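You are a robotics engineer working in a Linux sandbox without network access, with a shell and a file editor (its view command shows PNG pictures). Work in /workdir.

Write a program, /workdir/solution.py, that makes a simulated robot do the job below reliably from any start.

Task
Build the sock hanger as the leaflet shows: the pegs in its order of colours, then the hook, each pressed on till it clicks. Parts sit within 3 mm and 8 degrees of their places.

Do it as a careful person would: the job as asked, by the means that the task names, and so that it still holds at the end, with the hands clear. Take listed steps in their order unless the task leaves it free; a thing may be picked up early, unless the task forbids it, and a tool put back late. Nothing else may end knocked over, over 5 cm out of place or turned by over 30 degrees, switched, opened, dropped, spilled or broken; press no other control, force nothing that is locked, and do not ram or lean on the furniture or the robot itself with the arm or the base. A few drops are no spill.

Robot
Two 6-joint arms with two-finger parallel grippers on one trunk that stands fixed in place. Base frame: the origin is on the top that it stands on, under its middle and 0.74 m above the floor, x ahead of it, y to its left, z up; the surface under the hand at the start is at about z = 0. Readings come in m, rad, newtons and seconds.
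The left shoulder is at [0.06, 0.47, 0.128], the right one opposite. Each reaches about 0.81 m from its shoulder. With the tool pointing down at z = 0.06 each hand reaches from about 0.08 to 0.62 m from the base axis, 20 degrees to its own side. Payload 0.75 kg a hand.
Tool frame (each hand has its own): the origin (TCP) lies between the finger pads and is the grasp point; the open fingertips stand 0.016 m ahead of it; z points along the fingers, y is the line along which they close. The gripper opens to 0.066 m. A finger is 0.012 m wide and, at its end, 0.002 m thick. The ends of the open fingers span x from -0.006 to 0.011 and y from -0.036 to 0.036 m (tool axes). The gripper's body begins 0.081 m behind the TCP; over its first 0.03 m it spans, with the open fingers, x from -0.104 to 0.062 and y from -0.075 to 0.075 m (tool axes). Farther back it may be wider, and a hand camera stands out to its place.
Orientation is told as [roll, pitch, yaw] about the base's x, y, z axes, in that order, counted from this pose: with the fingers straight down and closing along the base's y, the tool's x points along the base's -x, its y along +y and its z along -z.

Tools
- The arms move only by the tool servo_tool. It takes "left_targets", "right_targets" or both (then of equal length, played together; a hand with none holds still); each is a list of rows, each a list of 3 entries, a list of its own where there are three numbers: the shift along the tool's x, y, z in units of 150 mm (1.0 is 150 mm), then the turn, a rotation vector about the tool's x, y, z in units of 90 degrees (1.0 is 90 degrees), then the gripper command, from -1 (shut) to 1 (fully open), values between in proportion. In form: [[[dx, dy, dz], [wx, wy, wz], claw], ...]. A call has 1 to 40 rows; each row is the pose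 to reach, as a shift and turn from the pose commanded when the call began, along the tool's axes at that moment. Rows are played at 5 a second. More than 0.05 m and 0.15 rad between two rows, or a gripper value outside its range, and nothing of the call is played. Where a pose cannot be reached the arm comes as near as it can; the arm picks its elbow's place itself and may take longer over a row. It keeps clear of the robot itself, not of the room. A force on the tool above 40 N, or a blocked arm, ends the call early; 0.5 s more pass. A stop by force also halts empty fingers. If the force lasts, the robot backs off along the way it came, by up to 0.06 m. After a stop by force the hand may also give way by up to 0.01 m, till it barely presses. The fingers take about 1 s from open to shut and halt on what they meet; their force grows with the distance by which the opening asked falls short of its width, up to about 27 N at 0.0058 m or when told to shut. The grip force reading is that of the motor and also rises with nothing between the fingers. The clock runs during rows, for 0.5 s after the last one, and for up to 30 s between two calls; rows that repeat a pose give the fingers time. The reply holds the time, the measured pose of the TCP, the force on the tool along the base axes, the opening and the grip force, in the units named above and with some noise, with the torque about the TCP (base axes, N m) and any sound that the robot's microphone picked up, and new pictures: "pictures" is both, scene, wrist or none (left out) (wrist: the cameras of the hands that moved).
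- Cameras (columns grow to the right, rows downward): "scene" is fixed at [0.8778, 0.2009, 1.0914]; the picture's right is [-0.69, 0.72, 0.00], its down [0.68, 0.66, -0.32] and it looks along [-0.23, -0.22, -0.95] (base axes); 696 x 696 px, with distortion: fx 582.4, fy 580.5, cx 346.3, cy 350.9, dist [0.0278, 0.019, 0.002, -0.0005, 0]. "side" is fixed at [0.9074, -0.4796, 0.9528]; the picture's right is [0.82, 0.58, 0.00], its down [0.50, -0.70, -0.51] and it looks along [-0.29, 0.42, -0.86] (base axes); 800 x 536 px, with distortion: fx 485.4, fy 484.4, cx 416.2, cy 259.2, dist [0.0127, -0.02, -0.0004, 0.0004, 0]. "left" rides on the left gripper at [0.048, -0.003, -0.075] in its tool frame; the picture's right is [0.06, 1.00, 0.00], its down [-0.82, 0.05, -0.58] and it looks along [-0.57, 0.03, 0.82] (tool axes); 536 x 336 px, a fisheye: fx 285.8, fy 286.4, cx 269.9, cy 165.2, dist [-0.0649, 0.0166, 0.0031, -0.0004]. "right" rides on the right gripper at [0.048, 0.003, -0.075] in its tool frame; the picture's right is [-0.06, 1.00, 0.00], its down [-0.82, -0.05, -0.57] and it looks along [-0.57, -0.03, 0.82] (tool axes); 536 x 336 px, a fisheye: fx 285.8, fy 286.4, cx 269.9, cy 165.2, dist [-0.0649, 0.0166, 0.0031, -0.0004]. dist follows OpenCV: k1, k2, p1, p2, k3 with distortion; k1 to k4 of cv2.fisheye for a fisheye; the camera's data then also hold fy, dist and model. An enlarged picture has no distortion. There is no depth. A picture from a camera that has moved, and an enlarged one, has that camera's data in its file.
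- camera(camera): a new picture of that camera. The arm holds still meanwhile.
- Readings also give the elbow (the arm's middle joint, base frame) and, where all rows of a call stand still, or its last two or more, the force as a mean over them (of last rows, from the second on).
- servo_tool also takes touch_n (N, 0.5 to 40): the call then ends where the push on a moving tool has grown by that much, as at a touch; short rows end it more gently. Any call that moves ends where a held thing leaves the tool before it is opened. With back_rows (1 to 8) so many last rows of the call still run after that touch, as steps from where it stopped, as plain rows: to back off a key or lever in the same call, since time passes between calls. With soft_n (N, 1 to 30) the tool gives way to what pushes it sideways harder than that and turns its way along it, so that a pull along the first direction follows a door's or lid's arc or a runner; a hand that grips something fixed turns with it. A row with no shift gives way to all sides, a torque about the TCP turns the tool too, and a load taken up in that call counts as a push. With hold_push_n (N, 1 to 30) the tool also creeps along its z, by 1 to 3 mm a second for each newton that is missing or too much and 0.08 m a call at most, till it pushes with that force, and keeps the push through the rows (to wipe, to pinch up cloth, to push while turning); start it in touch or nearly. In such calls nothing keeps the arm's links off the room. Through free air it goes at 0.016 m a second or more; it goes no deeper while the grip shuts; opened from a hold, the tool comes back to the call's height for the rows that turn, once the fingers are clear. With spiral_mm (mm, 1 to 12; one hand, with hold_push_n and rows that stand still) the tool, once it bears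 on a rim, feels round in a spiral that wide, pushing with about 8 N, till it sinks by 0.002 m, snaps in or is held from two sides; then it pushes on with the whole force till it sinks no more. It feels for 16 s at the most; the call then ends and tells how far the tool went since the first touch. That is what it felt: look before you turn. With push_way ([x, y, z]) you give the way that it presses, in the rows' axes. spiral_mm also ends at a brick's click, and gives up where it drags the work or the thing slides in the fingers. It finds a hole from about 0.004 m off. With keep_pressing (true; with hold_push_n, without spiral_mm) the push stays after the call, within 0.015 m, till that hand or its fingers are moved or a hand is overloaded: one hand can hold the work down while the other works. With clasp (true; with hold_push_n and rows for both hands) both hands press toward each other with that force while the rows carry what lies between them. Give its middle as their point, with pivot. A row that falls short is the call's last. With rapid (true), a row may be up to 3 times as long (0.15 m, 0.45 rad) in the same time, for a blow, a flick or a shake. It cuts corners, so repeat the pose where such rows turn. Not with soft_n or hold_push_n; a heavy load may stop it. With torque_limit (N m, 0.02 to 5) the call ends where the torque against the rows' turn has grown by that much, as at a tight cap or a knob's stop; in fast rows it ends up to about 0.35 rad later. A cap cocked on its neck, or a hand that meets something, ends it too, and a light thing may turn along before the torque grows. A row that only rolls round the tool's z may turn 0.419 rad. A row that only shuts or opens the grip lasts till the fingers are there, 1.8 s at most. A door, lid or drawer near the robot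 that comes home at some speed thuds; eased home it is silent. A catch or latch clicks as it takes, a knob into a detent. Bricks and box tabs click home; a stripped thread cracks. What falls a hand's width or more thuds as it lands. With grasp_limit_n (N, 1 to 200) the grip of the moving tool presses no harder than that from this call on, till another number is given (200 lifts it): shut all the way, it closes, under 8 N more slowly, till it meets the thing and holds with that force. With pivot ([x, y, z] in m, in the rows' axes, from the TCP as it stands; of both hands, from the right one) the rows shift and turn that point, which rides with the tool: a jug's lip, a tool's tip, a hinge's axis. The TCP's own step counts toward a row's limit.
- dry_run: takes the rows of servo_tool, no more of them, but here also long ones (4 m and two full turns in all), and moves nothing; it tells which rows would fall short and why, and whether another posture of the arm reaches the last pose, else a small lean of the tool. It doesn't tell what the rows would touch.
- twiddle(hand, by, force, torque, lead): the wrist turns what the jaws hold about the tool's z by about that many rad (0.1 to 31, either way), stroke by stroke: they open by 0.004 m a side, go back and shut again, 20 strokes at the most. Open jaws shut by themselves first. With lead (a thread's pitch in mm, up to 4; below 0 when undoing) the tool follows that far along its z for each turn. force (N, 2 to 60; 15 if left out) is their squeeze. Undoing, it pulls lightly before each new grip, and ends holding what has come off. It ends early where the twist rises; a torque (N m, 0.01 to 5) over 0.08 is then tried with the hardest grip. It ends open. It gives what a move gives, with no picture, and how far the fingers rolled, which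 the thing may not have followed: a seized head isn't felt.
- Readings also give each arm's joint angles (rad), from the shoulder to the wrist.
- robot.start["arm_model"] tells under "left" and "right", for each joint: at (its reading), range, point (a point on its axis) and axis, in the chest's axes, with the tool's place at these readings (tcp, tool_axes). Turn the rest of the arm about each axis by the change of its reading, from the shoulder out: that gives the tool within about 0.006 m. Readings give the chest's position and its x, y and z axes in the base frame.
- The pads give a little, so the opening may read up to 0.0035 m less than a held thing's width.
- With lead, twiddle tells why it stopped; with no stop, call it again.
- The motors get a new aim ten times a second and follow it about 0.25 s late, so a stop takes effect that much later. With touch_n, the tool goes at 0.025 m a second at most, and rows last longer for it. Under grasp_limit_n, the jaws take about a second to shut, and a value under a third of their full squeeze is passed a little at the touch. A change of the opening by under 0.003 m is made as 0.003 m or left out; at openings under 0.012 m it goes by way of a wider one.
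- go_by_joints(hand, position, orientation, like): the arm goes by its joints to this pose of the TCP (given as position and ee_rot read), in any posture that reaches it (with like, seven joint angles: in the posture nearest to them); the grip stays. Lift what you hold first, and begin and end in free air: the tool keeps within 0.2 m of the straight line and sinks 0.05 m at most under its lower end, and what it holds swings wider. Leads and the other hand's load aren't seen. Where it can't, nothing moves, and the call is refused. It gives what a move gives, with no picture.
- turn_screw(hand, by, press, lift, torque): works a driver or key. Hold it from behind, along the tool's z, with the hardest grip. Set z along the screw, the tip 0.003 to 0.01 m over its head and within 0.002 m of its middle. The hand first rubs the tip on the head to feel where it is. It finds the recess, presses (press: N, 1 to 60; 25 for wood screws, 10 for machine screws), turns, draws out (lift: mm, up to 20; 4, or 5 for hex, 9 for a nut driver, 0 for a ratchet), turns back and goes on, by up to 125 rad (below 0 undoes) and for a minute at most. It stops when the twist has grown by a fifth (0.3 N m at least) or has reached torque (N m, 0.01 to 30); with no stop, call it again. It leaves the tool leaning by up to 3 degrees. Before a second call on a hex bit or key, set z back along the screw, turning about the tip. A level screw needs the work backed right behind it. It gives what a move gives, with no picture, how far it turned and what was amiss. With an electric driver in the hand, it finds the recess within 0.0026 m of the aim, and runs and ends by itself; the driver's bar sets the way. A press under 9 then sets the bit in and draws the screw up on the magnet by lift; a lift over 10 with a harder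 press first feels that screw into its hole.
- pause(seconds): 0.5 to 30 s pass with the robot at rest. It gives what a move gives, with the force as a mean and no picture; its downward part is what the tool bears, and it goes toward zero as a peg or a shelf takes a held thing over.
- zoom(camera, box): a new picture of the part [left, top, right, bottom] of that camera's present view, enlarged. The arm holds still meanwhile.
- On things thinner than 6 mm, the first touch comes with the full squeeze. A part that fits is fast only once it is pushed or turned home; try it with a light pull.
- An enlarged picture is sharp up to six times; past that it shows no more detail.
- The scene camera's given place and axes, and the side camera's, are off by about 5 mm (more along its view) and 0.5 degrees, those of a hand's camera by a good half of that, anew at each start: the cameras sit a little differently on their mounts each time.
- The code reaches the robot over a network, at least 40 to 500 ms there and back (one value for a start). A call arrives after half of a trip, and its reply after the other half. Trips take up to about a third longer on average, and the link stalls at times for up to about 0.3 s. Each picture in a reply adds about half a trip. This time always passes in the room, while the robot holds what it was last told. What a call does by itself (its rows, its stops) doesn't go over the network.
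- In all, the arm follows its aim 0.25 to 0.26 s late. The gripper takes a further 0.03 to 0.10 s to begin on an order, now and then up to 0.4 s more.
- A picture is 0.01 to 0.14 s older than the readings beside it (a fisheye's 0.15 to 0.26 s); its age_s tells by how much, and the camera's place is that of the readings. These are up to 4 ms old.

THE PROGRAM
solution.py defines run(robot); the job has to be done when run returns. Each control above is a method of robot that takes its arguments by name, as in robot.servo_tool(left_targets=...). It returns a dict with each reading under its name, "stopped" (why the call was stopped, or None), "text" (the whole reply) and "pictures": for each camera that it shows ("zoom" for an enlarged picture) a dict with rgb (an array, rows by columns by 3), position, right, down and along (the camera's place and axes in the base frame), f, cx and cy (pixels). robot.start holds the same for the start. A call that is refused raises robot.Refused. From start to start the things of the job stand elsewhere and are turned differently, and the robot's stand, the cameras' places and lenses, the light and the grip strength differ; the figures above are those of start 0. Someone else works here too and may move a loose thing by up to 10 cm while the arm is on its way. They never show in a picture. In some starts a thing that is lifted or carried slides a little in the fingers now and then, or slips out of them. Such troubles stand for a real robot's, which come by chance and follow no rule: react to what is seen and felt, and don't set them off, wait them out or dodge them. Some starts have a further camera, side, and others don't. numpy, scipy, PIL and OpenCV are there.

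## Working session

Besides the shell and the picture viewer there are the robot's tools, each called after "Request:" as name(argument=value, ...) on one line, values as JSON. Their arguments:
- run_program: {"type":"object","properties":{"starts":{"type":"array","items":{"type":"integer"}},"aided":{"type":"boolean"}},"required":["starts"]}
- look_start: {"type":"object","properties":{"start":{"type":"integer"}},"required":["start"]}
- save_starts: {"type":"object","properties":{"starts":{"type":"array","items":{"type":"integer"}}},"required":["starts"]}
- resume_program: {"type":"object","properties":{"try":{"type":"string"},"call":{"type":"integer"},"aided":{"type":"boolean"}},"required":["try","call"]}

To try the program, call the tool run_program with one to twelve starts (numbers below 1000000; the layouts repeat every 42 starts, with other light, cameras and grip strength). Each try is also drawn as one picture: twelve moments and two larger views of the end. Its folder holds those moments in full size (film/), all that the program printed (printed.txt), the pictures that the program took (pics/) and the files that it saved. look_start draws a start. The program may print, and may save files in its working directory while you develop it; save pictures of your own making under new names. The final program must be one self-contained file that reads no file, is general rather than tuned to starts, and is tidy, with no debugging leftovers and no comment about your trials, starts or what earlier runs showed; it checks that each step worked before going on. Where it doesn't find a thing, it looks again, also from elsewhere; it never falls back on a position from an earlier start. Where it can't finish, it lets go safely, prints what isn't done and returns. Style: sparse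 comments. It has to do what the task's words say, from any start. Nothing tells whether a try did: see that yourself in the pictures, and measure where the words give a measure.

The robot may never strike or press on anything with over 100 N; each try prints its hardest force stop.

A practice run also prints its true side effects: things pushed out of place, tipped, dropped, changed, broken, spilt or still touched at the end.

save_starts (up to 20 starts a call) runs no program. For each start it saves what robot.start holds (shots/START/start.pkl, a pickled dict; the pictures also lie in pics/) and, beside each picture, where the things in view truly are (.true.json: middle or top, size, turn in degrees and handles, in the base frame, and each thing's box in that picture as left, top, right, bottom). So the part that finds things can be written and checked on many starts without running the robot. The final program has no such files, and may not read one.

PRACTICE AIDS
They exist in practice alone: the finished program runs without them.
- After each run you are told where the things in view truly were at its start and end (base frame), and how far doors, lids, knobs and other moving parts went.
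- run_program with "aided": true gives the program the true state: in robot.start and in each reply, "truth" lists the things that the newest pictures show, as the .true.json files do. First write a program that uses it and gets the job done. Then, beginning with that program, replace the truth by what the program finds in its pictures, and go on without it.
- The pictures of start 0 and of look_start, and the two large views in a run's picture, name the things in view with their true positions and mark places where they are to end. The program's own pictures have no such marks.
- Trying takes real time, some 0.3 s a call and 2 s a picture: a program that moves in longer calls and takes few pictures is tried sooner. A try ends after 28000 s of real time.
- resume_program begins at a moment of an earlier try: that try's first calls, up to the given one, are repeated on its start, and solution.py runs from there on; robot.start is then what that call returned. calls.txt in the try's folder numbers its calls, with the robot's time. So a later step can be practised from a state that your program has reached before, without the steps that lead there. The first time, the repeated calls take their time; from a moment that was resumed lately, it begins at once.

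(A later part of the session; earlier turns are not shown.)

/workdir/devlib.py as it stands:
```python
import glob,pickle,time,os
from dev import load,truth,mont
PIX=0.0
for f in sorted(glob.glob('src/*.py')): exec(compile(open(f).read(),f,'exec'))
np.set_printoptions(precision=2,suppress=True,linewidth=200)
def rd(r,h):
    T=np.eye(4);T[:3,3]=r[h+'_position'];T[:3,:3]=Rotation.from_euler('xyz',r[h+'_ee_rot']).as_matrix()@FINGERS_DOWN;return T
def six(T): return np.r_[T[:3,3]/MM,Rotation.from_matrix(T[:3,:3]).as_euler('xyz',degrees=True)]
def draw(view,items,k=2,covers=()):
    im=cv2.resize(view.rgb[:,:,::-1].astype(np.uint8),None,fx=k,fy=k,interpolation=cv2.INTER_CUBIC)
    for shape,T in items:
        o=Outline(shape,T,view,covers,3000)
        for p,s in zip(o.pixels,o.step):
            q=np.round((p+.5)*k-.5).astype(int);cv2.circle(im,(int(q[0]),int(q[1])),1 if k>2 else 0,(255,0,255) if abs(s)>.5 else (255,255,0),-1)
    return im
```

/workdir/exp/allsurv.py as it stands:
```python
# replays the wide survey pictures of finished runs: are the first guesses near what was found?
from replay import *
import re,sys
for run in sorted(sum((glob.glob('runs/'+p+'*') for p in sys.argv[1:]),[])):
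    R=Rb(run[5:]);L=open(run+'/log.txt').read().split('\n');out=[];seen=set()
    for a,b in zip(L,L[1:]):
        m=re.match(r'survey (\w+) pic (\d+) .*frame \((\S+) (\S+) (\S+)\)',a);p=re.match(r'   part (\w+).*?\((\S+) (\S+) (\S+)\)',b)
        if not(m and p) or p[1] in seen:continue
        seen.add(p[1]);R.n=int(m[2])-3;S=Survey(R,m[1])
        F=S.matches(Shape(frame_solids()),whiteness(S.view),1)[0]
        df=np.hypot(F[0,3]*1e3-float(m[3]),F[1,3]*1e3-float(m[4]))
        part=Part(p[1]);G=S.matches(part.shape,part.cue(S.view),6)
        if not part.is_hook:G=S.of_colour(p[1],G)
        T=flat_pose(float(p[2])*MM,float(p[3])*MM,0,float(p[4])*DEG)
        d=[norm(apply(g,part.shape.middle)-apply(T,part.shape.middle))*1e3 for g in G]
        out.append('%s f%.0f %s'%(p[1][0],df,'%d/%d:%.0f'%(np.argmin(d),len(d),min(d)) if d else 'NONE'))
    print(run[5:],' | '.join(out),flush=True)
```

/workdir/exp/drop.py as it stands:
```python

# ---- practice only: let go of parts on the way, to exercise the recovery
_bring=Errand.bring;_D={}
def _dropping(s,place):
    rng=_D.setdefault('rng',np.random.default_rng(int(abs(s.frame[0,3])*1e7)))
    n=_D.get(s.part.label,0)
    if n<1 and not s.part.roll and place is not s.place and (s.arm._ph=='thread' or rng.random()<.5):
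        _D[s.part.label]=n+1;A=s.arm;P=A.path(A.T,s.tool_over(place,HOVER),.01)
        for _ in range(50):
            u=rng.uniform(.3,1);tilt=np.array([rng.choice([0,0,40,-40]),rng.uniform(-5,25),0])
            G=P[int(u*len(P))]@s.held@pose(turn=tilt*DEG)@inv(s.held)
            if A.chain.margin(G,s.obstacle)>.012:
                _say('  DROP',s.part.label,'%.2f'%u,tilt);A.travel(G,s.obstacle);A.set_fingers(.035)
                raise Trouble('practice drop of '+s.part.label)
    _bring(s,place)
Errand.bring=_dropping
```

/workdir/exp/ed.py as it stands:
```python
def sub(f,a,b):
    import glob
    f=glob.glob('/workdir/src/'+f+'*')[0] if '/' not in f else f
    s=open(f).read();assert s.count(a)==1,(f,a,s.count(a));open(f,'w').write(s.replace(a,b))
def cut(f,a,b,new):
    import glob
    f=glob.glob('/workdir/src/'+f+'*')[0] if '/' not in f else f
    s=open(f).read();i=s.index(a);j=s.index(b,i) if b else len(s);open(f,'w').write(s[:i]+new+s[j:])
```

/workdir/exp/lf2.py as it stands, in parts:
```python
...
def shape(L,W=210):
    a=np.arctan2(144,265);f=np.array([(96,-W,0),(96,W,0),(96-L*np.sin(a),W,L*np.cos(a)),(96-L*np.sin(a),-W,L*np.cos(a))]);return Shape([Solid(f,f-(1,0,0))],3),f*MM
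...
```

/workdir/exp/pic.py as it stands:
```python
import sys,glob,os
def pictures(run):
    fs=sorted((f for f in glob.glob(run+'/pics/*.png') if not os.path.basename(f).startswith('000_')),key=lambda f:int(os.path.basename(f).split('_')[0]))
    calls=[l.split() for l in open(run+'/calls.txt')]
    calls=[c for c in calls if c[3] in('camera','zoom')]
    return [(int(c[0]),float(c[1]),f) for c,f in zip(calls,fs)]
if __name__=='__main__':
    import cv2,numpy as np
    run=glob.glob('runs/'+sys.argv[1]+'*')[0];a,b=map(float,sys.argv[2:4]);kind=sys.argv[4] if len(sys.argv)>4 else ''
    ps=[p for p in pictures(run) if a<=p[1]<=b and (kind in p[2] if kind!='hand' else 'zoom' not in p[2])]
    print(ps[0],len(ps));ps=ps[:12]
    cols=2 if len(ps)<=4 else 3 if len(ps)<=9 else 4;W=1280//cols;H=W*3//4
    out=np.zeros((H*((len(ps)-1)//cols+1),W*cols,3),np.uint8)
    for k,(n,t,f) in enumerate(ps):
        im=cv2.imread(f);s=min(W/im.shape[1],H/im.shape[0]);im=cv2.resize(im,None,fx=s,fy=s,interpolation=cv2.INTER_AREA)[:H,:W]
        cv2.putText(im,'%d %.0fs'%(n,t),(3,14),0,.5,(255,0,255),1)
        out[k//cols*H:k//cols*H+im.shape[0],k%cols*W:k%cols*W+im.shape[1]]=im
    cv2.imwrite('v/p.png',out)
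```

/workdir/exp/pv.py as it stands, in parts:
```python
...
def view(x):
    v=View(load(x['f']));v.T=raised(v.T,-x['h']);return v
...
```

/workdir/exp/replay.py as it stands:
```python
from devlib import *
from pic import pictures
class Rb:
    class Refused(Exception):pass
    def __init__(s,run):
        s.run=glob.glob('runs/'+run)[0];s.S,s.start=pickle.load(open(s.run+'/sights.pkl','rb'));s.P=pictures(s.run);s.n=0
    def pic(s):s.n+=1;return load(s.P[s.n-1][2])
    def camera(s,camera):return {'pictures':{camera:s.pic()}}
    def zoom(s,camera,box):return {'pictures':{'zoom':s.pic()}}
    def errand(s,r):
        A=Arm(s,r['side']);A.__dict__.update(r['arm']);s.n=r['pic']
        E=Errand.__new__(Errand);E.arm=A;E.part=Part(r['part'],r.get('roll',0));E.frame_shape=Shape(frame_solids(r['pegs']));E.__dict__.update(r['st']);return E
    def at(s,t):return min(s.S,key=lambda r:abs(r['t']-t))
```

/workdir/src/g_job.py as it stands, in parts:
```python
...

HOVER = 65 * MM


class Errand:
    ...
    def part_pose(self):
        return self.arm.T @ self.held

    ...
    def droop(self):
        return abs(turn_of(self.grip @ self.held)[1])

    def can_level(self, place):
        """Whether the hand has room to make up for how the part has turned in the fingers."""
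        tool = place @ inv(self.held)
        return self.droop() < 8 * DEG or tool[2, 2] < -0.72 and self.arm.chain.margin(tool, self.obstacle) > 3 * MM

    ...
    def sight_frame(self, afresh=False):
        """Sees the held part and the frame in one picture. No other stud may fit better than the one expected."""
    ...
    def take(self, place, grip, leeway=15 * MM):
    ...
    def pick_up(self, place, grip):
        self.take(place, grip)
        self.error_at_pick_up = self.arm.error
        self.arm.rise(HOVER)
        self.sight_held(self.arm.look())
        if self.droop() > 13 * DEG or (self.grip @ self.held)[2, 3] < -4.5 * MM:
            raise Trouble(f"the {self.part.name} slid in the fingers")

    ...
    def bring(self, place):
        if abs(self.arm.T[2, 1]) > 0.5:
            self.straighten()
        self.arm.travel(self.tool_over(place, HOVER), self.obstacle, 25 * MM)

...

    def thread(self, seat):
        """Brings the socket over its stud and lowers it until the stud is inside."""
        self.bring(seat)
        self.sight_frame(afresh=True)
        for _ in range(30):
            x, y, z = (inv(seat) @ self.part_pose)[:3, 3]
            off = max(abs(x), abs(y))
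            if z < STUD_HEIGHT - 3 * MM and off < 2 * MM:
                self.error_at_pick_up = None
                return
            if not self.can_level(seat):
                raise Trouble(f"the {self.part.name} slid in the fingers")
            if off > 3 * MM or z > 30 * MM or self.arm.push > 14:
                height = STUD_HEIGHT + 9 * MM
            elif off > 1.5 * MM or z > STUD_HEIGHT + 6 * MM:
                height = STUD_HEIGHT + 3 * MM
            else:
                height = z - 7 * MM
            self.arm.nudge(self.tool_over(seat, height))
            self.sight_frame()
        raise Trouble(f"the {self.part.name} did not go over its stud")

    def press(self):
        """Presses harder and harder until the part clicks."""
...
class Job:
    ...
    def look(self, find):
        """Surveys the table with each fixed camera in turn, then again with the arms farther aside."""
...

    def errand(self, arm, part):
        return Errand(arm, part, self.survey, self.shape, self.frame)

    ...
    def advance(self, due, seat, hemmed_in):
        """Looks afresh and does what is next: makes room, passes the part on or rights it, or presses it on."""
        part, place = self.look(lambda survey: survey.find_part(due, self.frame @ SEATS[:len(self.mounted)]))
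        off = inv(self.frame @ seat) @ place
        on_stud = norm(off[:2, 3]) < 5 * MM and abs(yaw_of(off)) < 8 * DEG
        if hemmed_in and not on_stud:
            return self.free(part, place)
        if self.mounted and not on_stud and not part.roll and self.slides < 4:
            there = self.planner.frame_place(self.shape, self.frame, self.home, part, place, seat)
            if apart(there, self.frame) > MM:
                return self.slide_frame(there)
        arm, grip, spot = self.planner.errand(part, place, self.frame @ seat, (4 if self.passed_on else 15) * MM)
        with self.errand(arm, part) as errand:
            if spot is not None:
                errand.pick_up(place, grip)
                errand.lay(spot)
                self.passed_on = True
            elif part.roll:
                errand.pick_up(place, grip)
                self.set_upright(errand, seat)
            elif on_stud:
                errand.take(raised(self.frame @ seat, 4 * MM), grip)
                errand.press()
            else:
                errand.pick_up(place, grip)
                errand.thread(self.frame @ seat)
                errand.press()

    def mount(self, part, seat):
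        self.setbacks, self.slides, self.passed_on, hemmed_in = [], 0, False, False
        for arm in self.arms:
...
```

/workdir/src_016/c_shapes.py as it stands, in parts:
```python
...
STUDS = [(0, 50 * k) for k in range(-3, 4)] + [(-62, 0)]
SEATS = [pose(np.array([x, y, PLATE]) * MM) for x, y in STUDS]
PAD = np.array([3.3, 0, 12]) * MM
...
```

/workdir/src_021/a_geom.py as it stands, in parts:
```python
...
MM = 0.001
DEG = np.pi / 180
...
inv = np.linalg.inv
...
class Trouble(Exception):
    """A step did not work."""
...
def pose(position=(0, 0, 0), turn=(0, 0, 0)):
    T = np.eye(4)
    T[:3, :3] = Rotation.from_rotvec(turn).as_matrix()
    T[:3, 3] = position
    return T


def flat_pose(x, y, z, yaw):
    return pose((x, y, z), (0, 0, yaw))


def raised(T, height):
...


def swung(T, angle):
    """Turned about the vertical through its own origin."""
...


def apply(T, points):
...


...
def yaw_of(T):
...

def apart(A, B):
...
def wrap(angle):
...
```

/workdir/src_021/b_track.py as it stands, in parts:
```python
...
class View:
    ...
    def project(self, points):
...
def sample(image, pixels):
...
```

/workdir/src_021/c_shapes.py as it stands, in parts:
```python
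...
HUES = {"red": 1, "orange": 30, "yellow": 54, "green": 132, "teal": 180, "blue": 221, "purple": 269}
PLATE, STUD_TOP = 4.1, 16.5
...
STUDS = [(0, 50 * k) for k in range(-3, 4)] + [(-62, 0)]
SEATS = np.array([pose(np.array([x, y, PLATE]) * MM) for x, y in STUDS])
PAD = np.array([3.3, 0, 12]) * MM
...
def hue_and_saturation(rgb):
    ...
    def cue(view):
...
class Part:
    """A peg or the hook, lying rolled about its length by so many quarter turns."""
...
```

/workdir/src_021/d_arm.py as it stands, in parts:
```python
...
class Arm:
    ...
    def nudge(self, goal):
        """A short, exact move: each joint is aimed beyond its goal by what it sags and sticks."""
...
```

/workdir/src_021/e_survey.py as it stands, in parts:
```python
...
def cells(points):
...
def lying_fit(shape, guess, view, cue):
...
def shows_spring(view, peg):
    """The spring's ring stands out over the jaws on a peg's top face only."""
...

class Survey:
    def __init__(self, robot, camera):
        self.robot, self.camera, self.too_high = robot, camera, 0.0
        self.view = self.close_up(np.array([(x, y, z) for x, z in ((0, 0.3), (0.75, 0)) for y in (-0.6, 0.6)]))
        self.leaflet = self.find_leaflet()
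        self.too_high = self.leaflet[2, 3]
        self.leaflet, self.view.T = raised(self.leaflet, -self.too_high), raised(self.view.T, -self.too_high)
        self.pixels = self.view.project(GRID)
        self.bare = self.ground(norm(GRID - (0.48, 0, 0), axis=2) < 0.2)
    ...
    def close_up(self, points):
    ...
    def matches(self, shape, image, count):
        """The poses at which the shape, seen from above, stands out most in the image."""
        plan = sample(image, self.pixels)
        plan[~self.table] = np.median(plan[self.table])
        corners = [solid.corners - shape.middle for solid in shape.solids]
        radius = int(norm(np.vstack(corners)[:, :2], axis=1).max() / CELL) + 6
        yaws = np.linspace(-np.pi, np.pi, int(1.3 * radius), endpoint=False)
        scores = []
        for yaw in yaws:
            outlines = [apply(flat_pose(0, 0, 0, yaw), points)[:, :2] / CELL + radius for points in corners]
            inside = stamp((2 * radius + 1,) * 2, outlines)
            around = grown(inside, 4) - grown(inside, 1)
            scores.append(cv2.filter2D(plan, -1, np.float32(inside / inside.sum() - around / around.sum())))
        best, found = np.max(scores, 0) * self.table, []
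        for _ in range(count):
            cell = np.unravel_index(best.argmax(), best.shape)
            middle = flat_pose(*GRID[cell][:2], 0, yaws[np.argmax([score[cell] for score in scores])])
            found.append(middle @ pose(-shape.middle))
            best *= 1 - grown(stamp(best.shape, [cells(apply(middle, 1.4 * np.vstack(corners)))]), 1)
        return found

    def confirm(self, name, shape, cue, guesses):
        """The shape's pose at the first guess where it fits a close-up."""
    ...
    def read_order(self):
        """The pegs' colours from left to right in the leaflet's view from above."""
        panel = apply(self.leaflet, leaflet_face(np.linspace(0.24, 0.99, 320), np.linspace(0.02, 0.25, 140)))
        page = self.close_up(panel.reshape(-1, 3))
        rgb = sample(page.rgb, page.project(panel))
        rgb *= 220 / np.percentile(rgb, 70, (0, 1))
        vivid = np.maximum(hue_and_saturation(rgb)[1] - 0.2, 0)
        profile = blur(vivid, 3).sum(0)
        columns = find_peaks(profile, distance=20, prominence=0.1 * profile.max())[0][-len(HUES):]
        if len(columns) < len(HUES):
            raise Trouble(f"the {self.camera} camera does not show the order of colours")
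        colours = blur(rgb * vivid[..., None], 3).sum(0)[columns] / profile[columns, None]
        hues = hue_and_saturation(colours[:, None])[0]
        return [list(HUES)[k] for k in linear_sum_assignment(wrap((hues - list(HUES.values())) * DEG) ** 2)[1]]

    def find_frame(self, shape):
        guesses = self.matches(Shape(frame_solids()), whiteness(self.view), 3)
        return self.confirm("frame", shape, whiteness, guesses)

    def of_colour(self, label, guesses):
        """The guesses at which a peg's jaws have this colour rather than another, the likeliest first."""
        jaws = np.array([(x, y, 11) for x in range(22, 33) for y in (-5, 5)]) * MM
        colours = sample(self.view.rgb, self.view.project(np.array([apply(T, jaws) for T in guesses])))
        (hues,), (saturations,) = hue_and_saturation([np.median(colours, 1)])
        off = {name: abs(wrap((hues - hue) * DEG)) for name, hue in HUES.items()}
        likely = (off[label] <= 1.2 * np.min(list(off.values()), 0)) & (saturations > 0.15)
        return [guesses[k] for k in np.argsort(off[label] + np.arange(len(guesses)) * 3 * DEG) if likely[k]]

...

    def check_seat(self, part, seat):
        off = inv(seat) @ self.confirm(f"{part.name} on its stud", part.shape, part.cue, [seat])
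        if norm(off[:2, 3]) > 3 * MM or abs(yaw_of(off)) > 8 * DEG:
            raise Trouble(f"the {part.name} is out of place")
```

```bash
cd /workdir && grep -B2 -A5 "TROUBLE in confirm" runs/021_start153/log.txt | cut -c1-170;  grep -B3 -A5 "TROUBLE in find_part" runs/021_start148/log.txt | cut -c1-220; grep -h "part hook" runs/013*/log.txt runs/02*/log.txt | awk '{printf "%s,%s:%s ",$3,$4,$6 ($7?"/"$7:"")}'
```

```text
   end [ -1.0  -0.7  -0.5  -0.1   0.2   0.2] t568 F[ -1.6   1.2   0.8] w21.6 
survey scene pic 285 leaflet (220 40 -5) frame (484 -5 -7) 95 94 77
TROUBLE in confirm the scene camera does not show the hook q 16x7 15x7 18x7 15x7 17x7 17x7
survey side pic 294 leaflet (222 36 -5) frame (485 -10 -7) 94 88 83
   part hook (370 -6 80)  64
PLAN hook right lean 10 mount m15
  take 
   loose [-15.5  -1.4  60.9] moved [  3.4   1.2   1.1  -0.2  -0.1   0.3] 66 t592 F[ -3.6  -4.6  -1.0] w65.5 
   loose [  9.9   9.7  58.0] moved [  0.0   0.0  -0.0  -0.0  -0.0  -0.0] 82 t82 F[ -5.9   1.1   0.6] w65.9 
TROUBLE in sight_loose the orange peg is not where it was seen q 7x25
survey scene pic 51 leaflet (214 96 -0) frame (522 70 1) 86 83 86
TROUBLE in find_part the scene camera does not show the orange peg q 29x7 23x7 32x7 26x7 27x7 31x7 26x7 23x7 26x7 30x7 31x7 25x7
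survey side pic 56 leaflet (200 82 0) frame (509 56 1) 90 88 78
   part orange peg (527 391 13)  42x7 72 34x7 37x7 35x7 34x7
PLAN orange peg left lean -20 relay (380 80 80) m25
  take 
   loose [ 15.7   2.6  56.9] moved [ -0.0  -0.0  -0.0   0.0   0.0  -0.0] 86 t108 F[ -7.7   0.7  -0.3] w65.9 
(494,339:71 (368,18:60 (509,388:80 (509,388:80 (418,18:67 (506,332:68 (506,332:68 (380,40:68 (480,336:73 (368,-81:70 (492,379:73 (504,373:77 (496,437:78 (484,375:66 (489,397:64 (517,340:73 (419,59:62 (502,351:75 (445,386:66 (480,364:78 (394,-62:67 (497,313:77 (368,-81:11x7/12x7 (487,349:69 (379,79:15x7/59x7 (490,368:68 (500,442:70 (496,330:69 (496,330:69 (477,372:65 (504,371:72 (504,371:72 (405,-1:59x7 (493,407:74 (473,343:69 (368,80:55x7 (481,359:80 (481,359:80 (380,-59:64 (504,376:73 (498,336:71 (498,336:72 (498,368:75 (446,377:71 (505,430:70 (500,326:62 (500,326:62 (384,-21:11x7/59x7 (489,308:61x7 (494,308:58x7 (392,40:63 (483,317:62x7 (392,-2:62x7 (493,326:68 (493,326:68 (504,336:63 (504,336:62 (370,-6:64 (479,321:57x7 (479,321:57x7 (496,322:69 (496,322:69 (405,99:56x7 
```

```bash
cd /workdir && cat > exp/t1.py <<'E'
from replay import *
from PIL import Image
rows=[]
for run,n,lab,xy in(('021_start153',285,'hook',(.369,-.001,80)),('021_start148',51,'orange',(.54,.405,13))):
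    R=Rb(run);R.n=n-3;S=Survey(R,'scene');p=Part(lab);cue=p.cue(S.view);G=S.matches(p.shape,cue,6)
    print([six(T)[[0,1,5]].round(0).tolist() for T in G])
    a=np.uint8(sample(S.view.rgb,S.pixels)*(.6+.4*S.table[...,None]));c=sample(cue,S.pixels);c=cv2.cvtColor(np.uint8(255*(c-c.min())/np.ptp(c)),cv2.COLOR_GRAY2RGB)
    k=2;a=cv2.resize(a,None,fx=k,fy=k);c=cv2.resize(c,None,fx=k,fy=k)
    for T in G:
        for q in cells(apply(T,p.shape.points[::20]))*k:cv2.circle(c,(int(q[0]),int(q[1])),0,(255,0,0))
    r=int(cells(np.array(xy))[1]*k);r=min(r,1320-300)
    rows.append(np.hstack([x[r-300:r+300,150:580].transpose(1,0,2) for x in(a,c)]))
Image.fromarray(np.vstack(rows)).save('v/p.png')
E
./py exp/t1.py
```

```text
[[448.0, 31.0, -83.0], [441.0, -30.0, 122.0], [501.0, -80.0, 102.0], [523.0, 120.0, 102.0], [501.0, -84.0, -180.0], [469.0, -183.0, 34.0]]
[[590.0, 413.0, -169.0], [525.0, -80.0, 0.0], [508.0, -227.0, 34.0], [479.0, -422.0, 124.0], [384.0, -253.0, -68.0], [479.0, -422.0, 22.0]]
```

View /workdir/v/p.png

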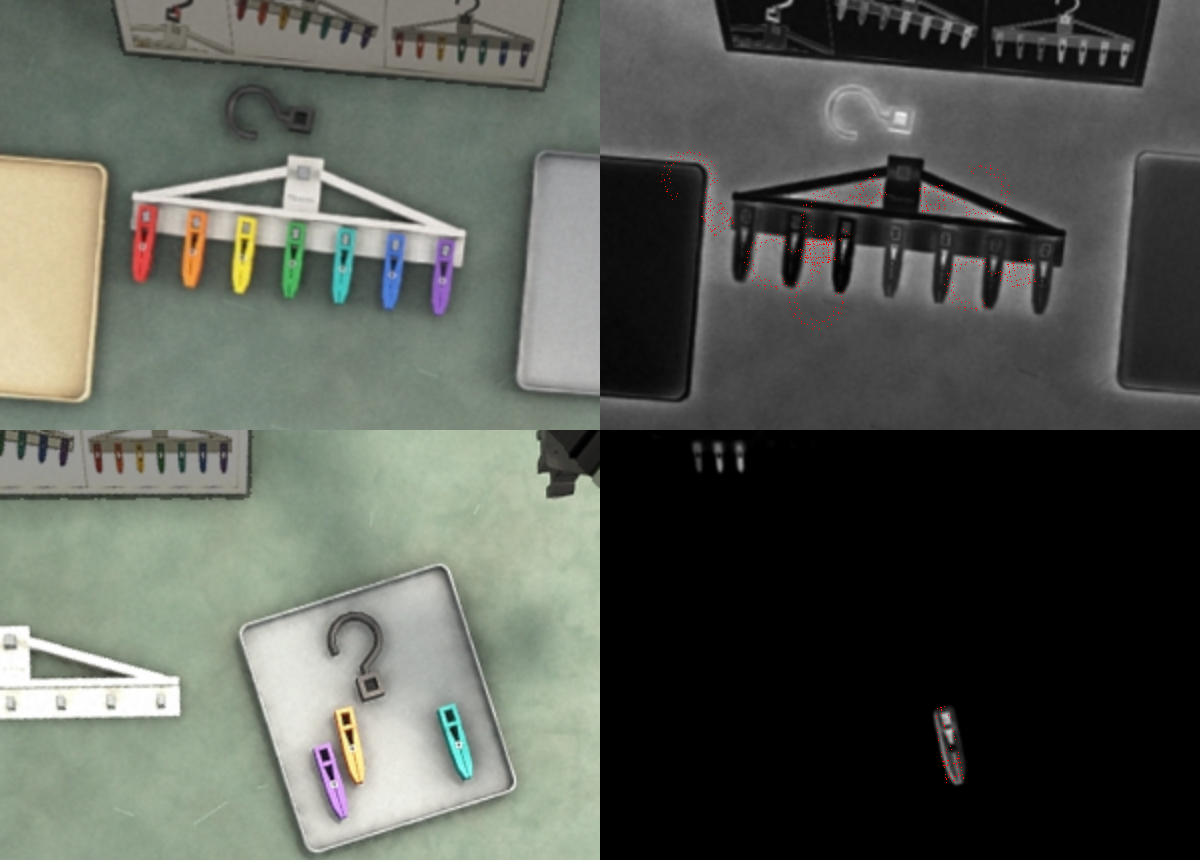

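```bash
cd /workdir && cat > exp/e1.py <<'E'
from ed import sub,cut
sub('e',"""            scores.append(cv2.filter2D(plan, -1, np.float32(inside / inside.sum() - around / around.sum())))
""","""            own, beside, squares = (cv2.filter2D(values, -1, np.float32(mask / mask.sum()))
                                    for values, mask in ((plan, inside), (plan, around), (plan ** 2, around)))
            scores.append((own - beside) / np.sqrt(squares - beside ** 2 + 0.01))
""")
sub('e','stands out most in the image."""','stands out most from even surroundings."""')
cut('e',"    def of_colour(self","    def check_seat(",'''    def find_pegs(self, label, known):
        """(hue, roll, pose) for each peg of about this colour that is not at a known pose."""
        part = Part(label)
        jaws = np.array([[(x, y, 11) for x in range(22, 33) for y in (-5, 5)]]) * MM
        middle = pose(part.shape.middle)
        for guess in self.matches(part.shape, part.cue(self.view), 4):
            if any(apart(guess @ middle, T @ middle) < 12 * MM for T in known):
                continue
            view = self.close_up(apply(guess, part.shape.corners))
            fits = [(roll, lying_fit(Part(label, roll).shape, T, view, part.cue))
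                    for roll in (0, 1, -1) for T in (guess, swung(guess @ middle, np.pi) @ inv(middle))]
            roll, fit = max(fits, key=lambda pair: pair[1].quality * (0.7 if pair[0] else 1))
            colour = np.median(sample(view.rgb, view.project(apply(fit.T, jaws))), 1, keepdims=True)
            hue, saturation = np.ravel(hue_and_saturation(colour))
            if fit.quality > 0.38 and saturation > 0.12 and abs(wrap((hue - HUES[label]) * DEG)) < 33 * DEG:
                yield hue, roll or (0 if shows_spring(view, fit.T) else 2), fit.T

    def find_part(self, part, mounted):
        """The part as it lies, and its pose. A peg that could pass for another colour is held against that one."""
        if part.is_hook:
            return part, self.confirm(part.name, part.shape, part.cue, self.matches(part.shape, part.cue(self.view), 6))
        loose = [label for label in HUES if label not in mounted]
        sought, known, hues, rolls = [part.label], list(mounted.values()), [], []
        for label in sought:
            for hue, roll, T in self.find_pegs(label, known):
                hues, rolls = hues + [hue], rolls + [(roll, T)]
                known.append(T)
                labels = name_colours(hues, loose)
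                if part.label in labels:
                    roll, T = rolls[labels.index(part.label)]
                    return Part(part.label, roll), T
                sought += set(labels) - set(sought)
        raise Trouble(f"the {self.camera} camera does not show the {part.name}")

''')
cut('e',"        hues = hue_and_saturation(colours[:, None])[0]","    def find_frame",'''        return name_colours(hue_and_saturation([colours])[0][0], list(HUES))

''')
sub('e',"class Survey:",'''def name_colours(hues, labels):
    """A different label for each hue."""
    gaps = wrap(np.subtract.outer(hues, [HUES[label] for label in labels]) * DEG)
    return [labels[k] for k in linear_sum_assignment(gaps ** 2)[1]]


class Survey:''')
sub('g',"part, place = self.look(lambda survey: survey.find_part(due, self.frame @ SEATS[:len(self.mounted)]))",
"part, place = self.look(lambda survey: survey.find_part(due, self.seats_taken()))")
sub('g',"    def errand(self",'''    def seats_taken(self):
        return {part.label: self.frame @ seat for part, seat in zip(self.mounted, SEATS)}

    def errand(self''')
sub('c',"SEATS = np.array([pose(np.array([x, y, PLATE]) * MM) for x, y in STUDS])","SEATS = [pose(np.array([x, y, PLATE]) * MM) for x, y in STUDS]")
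sub('/workdir/exp/allsurv.py',"        if not part.is_hook:G=S.of_colour(p[1],G)\n","")
sub('/workdir/exp/allsurv.py',"if not(m and p) or p[1] in seen:continue","if not(m and p) or p[0] in seen or p[1] in('red','blue'):continue")
sub('/workdir/exp/allsurv.py',"seen.add(p[1])","seen.add(p[0])")
cut('/workdir/exp/allsurv.py',"        out.append(","    print(run","        out.append(p[1][0]+(' f%.0f'%df if df>5 else '')+(' %d:%.0f'%(np.argmin(d),min(d)) if d[0]>8 else ''))\n")
E
./py exp/e1.py; ./py exp/t1.py
(./py exp/allsurv.py 020 > /tmp/p1.txt 2>&1 &) ; timeout 570 ./py exp/allsurv.py 021 > /tmp/p2.txt 2>&1; cat /tmp/p1.txt /tmp/p2.txt
```

```text
[[376.0, -0.0, 73.0], [448.0, 31.0, -83.0], [497.0, -134.0, -180.0], [501.0, -84.0, -180.0], [142.0, 485.0, 92.0], [661.0, 358.0, -63.0]]
[[590.0, 413.0, -169.0], [525.0, -80.0, 0.0], [518.0, -221.0, 34.0], [384.0, -253.0, -68.0], [602.0, -279.0, -146.0], [514.0, -327.0, -146.0]]
020_start126 o | o | y 1:2 | y 1:1 | g | t | p | h | h
020_start127 o | o | y | g | t | p | h | h
020_start128 o | o | y 1:4 | g | t | p | h | h
020_start129 o | o | y 1:4 | g | g | t | p | h
020_start130 
020_start131 o | o | y | g | g | t | p | h
020_start132 o | o | y 1:1 | g | t | p | h
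020_start133 o | o | y | g | g | t | p | h
020_start134 o | o | y 1:3 | g | t | p | h | h
020_start135 o | o | y 1:2 | g | g | t | p | h
020_start136 o | o | y 1:0 | g | t | t | p | h | h 0:8
020_start137 o | o | y 1:1 | g | t | p | p | h | h
021_start130 o | o | y | y | g | g | t | p | h
021_start143 o | o | y 1:1 | g | t | t | p | h
021_start146 o | o | y | g | g | t | p | h
021_start147 o | o | o | y | g | g | t | p | h
021_start148 o | o f5 1:9 | o | y 1:4 | g | t | p | h
021_start149 o | o | y | y | g | t | p | h | h
021_start150 o | o | o | y 1:1 | g | t | t | p | h | h | h
021_start151 o | o | y | g | t | t | p | h | h
021_start152 o | o | y | g | t | p | h
021_start153 o | o | y 1:6 | g | t | p | h | h
021_start154 o | o | y | g | t | p | h
021_start174 o | o | y 1:2 | g | t | p | h | h
```

```bash
cd /workdir && cat > exp/e1.py <<'E'
from ed import sub,cut
sub('g','''    def thread(self, seat):
        """Brings the socket over its stud and lowers it until the stud is inside."""
        self.bring(seat)
''','''    def level(self):
        self.sight_frame(afresh=True)
        self.arm.nudge(flat_pose(*self.part_pose[:3, 3], yaw_of(self.part_pose)) @ inv(self.held))

    def thread(self, seat):
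        """Sets the socket over its stud and lowers it until the stud is inside."""
''')
sub('g',"""            if not self.can_level(seat):
""","""            if self.droop() > MOST_DROOP or not self.can_level(seat):
""")
sub('g',"if self.droop() > 13 * DEG or","if self.droop() > MOST_DROOP or")
sub('g',"HOVER = 65 * MM\n","HOVER = 65 * MM\nMOST_DROOP = 12 * DEG\n")
sub('g',"""                errand.take(raised(self.frame @ seat, 4 * MM), grip)
                errand.press()
            else:
                errand.pick_up(place, grip)
                errand.thread(self.frame @ seat)
""","""                errand.take(raised(self.frame @ seat, 4 * MM), grip)
                errand.level()
                errand.thread(self.frame @ seat)
                errand.press()
            else:
                errand.pick_up(place, grip)
                errand.bring(self.frame @ seat)
                errand.thread(self.frame @ seat)
""")
sub('/workdir/exp/drop.py',"s.arm._ph=='thread'","s.arm._ph!='lay'")
E
./py exp/e1.py && ./mk && cp -r src src_022
```

```text
(no output)
```

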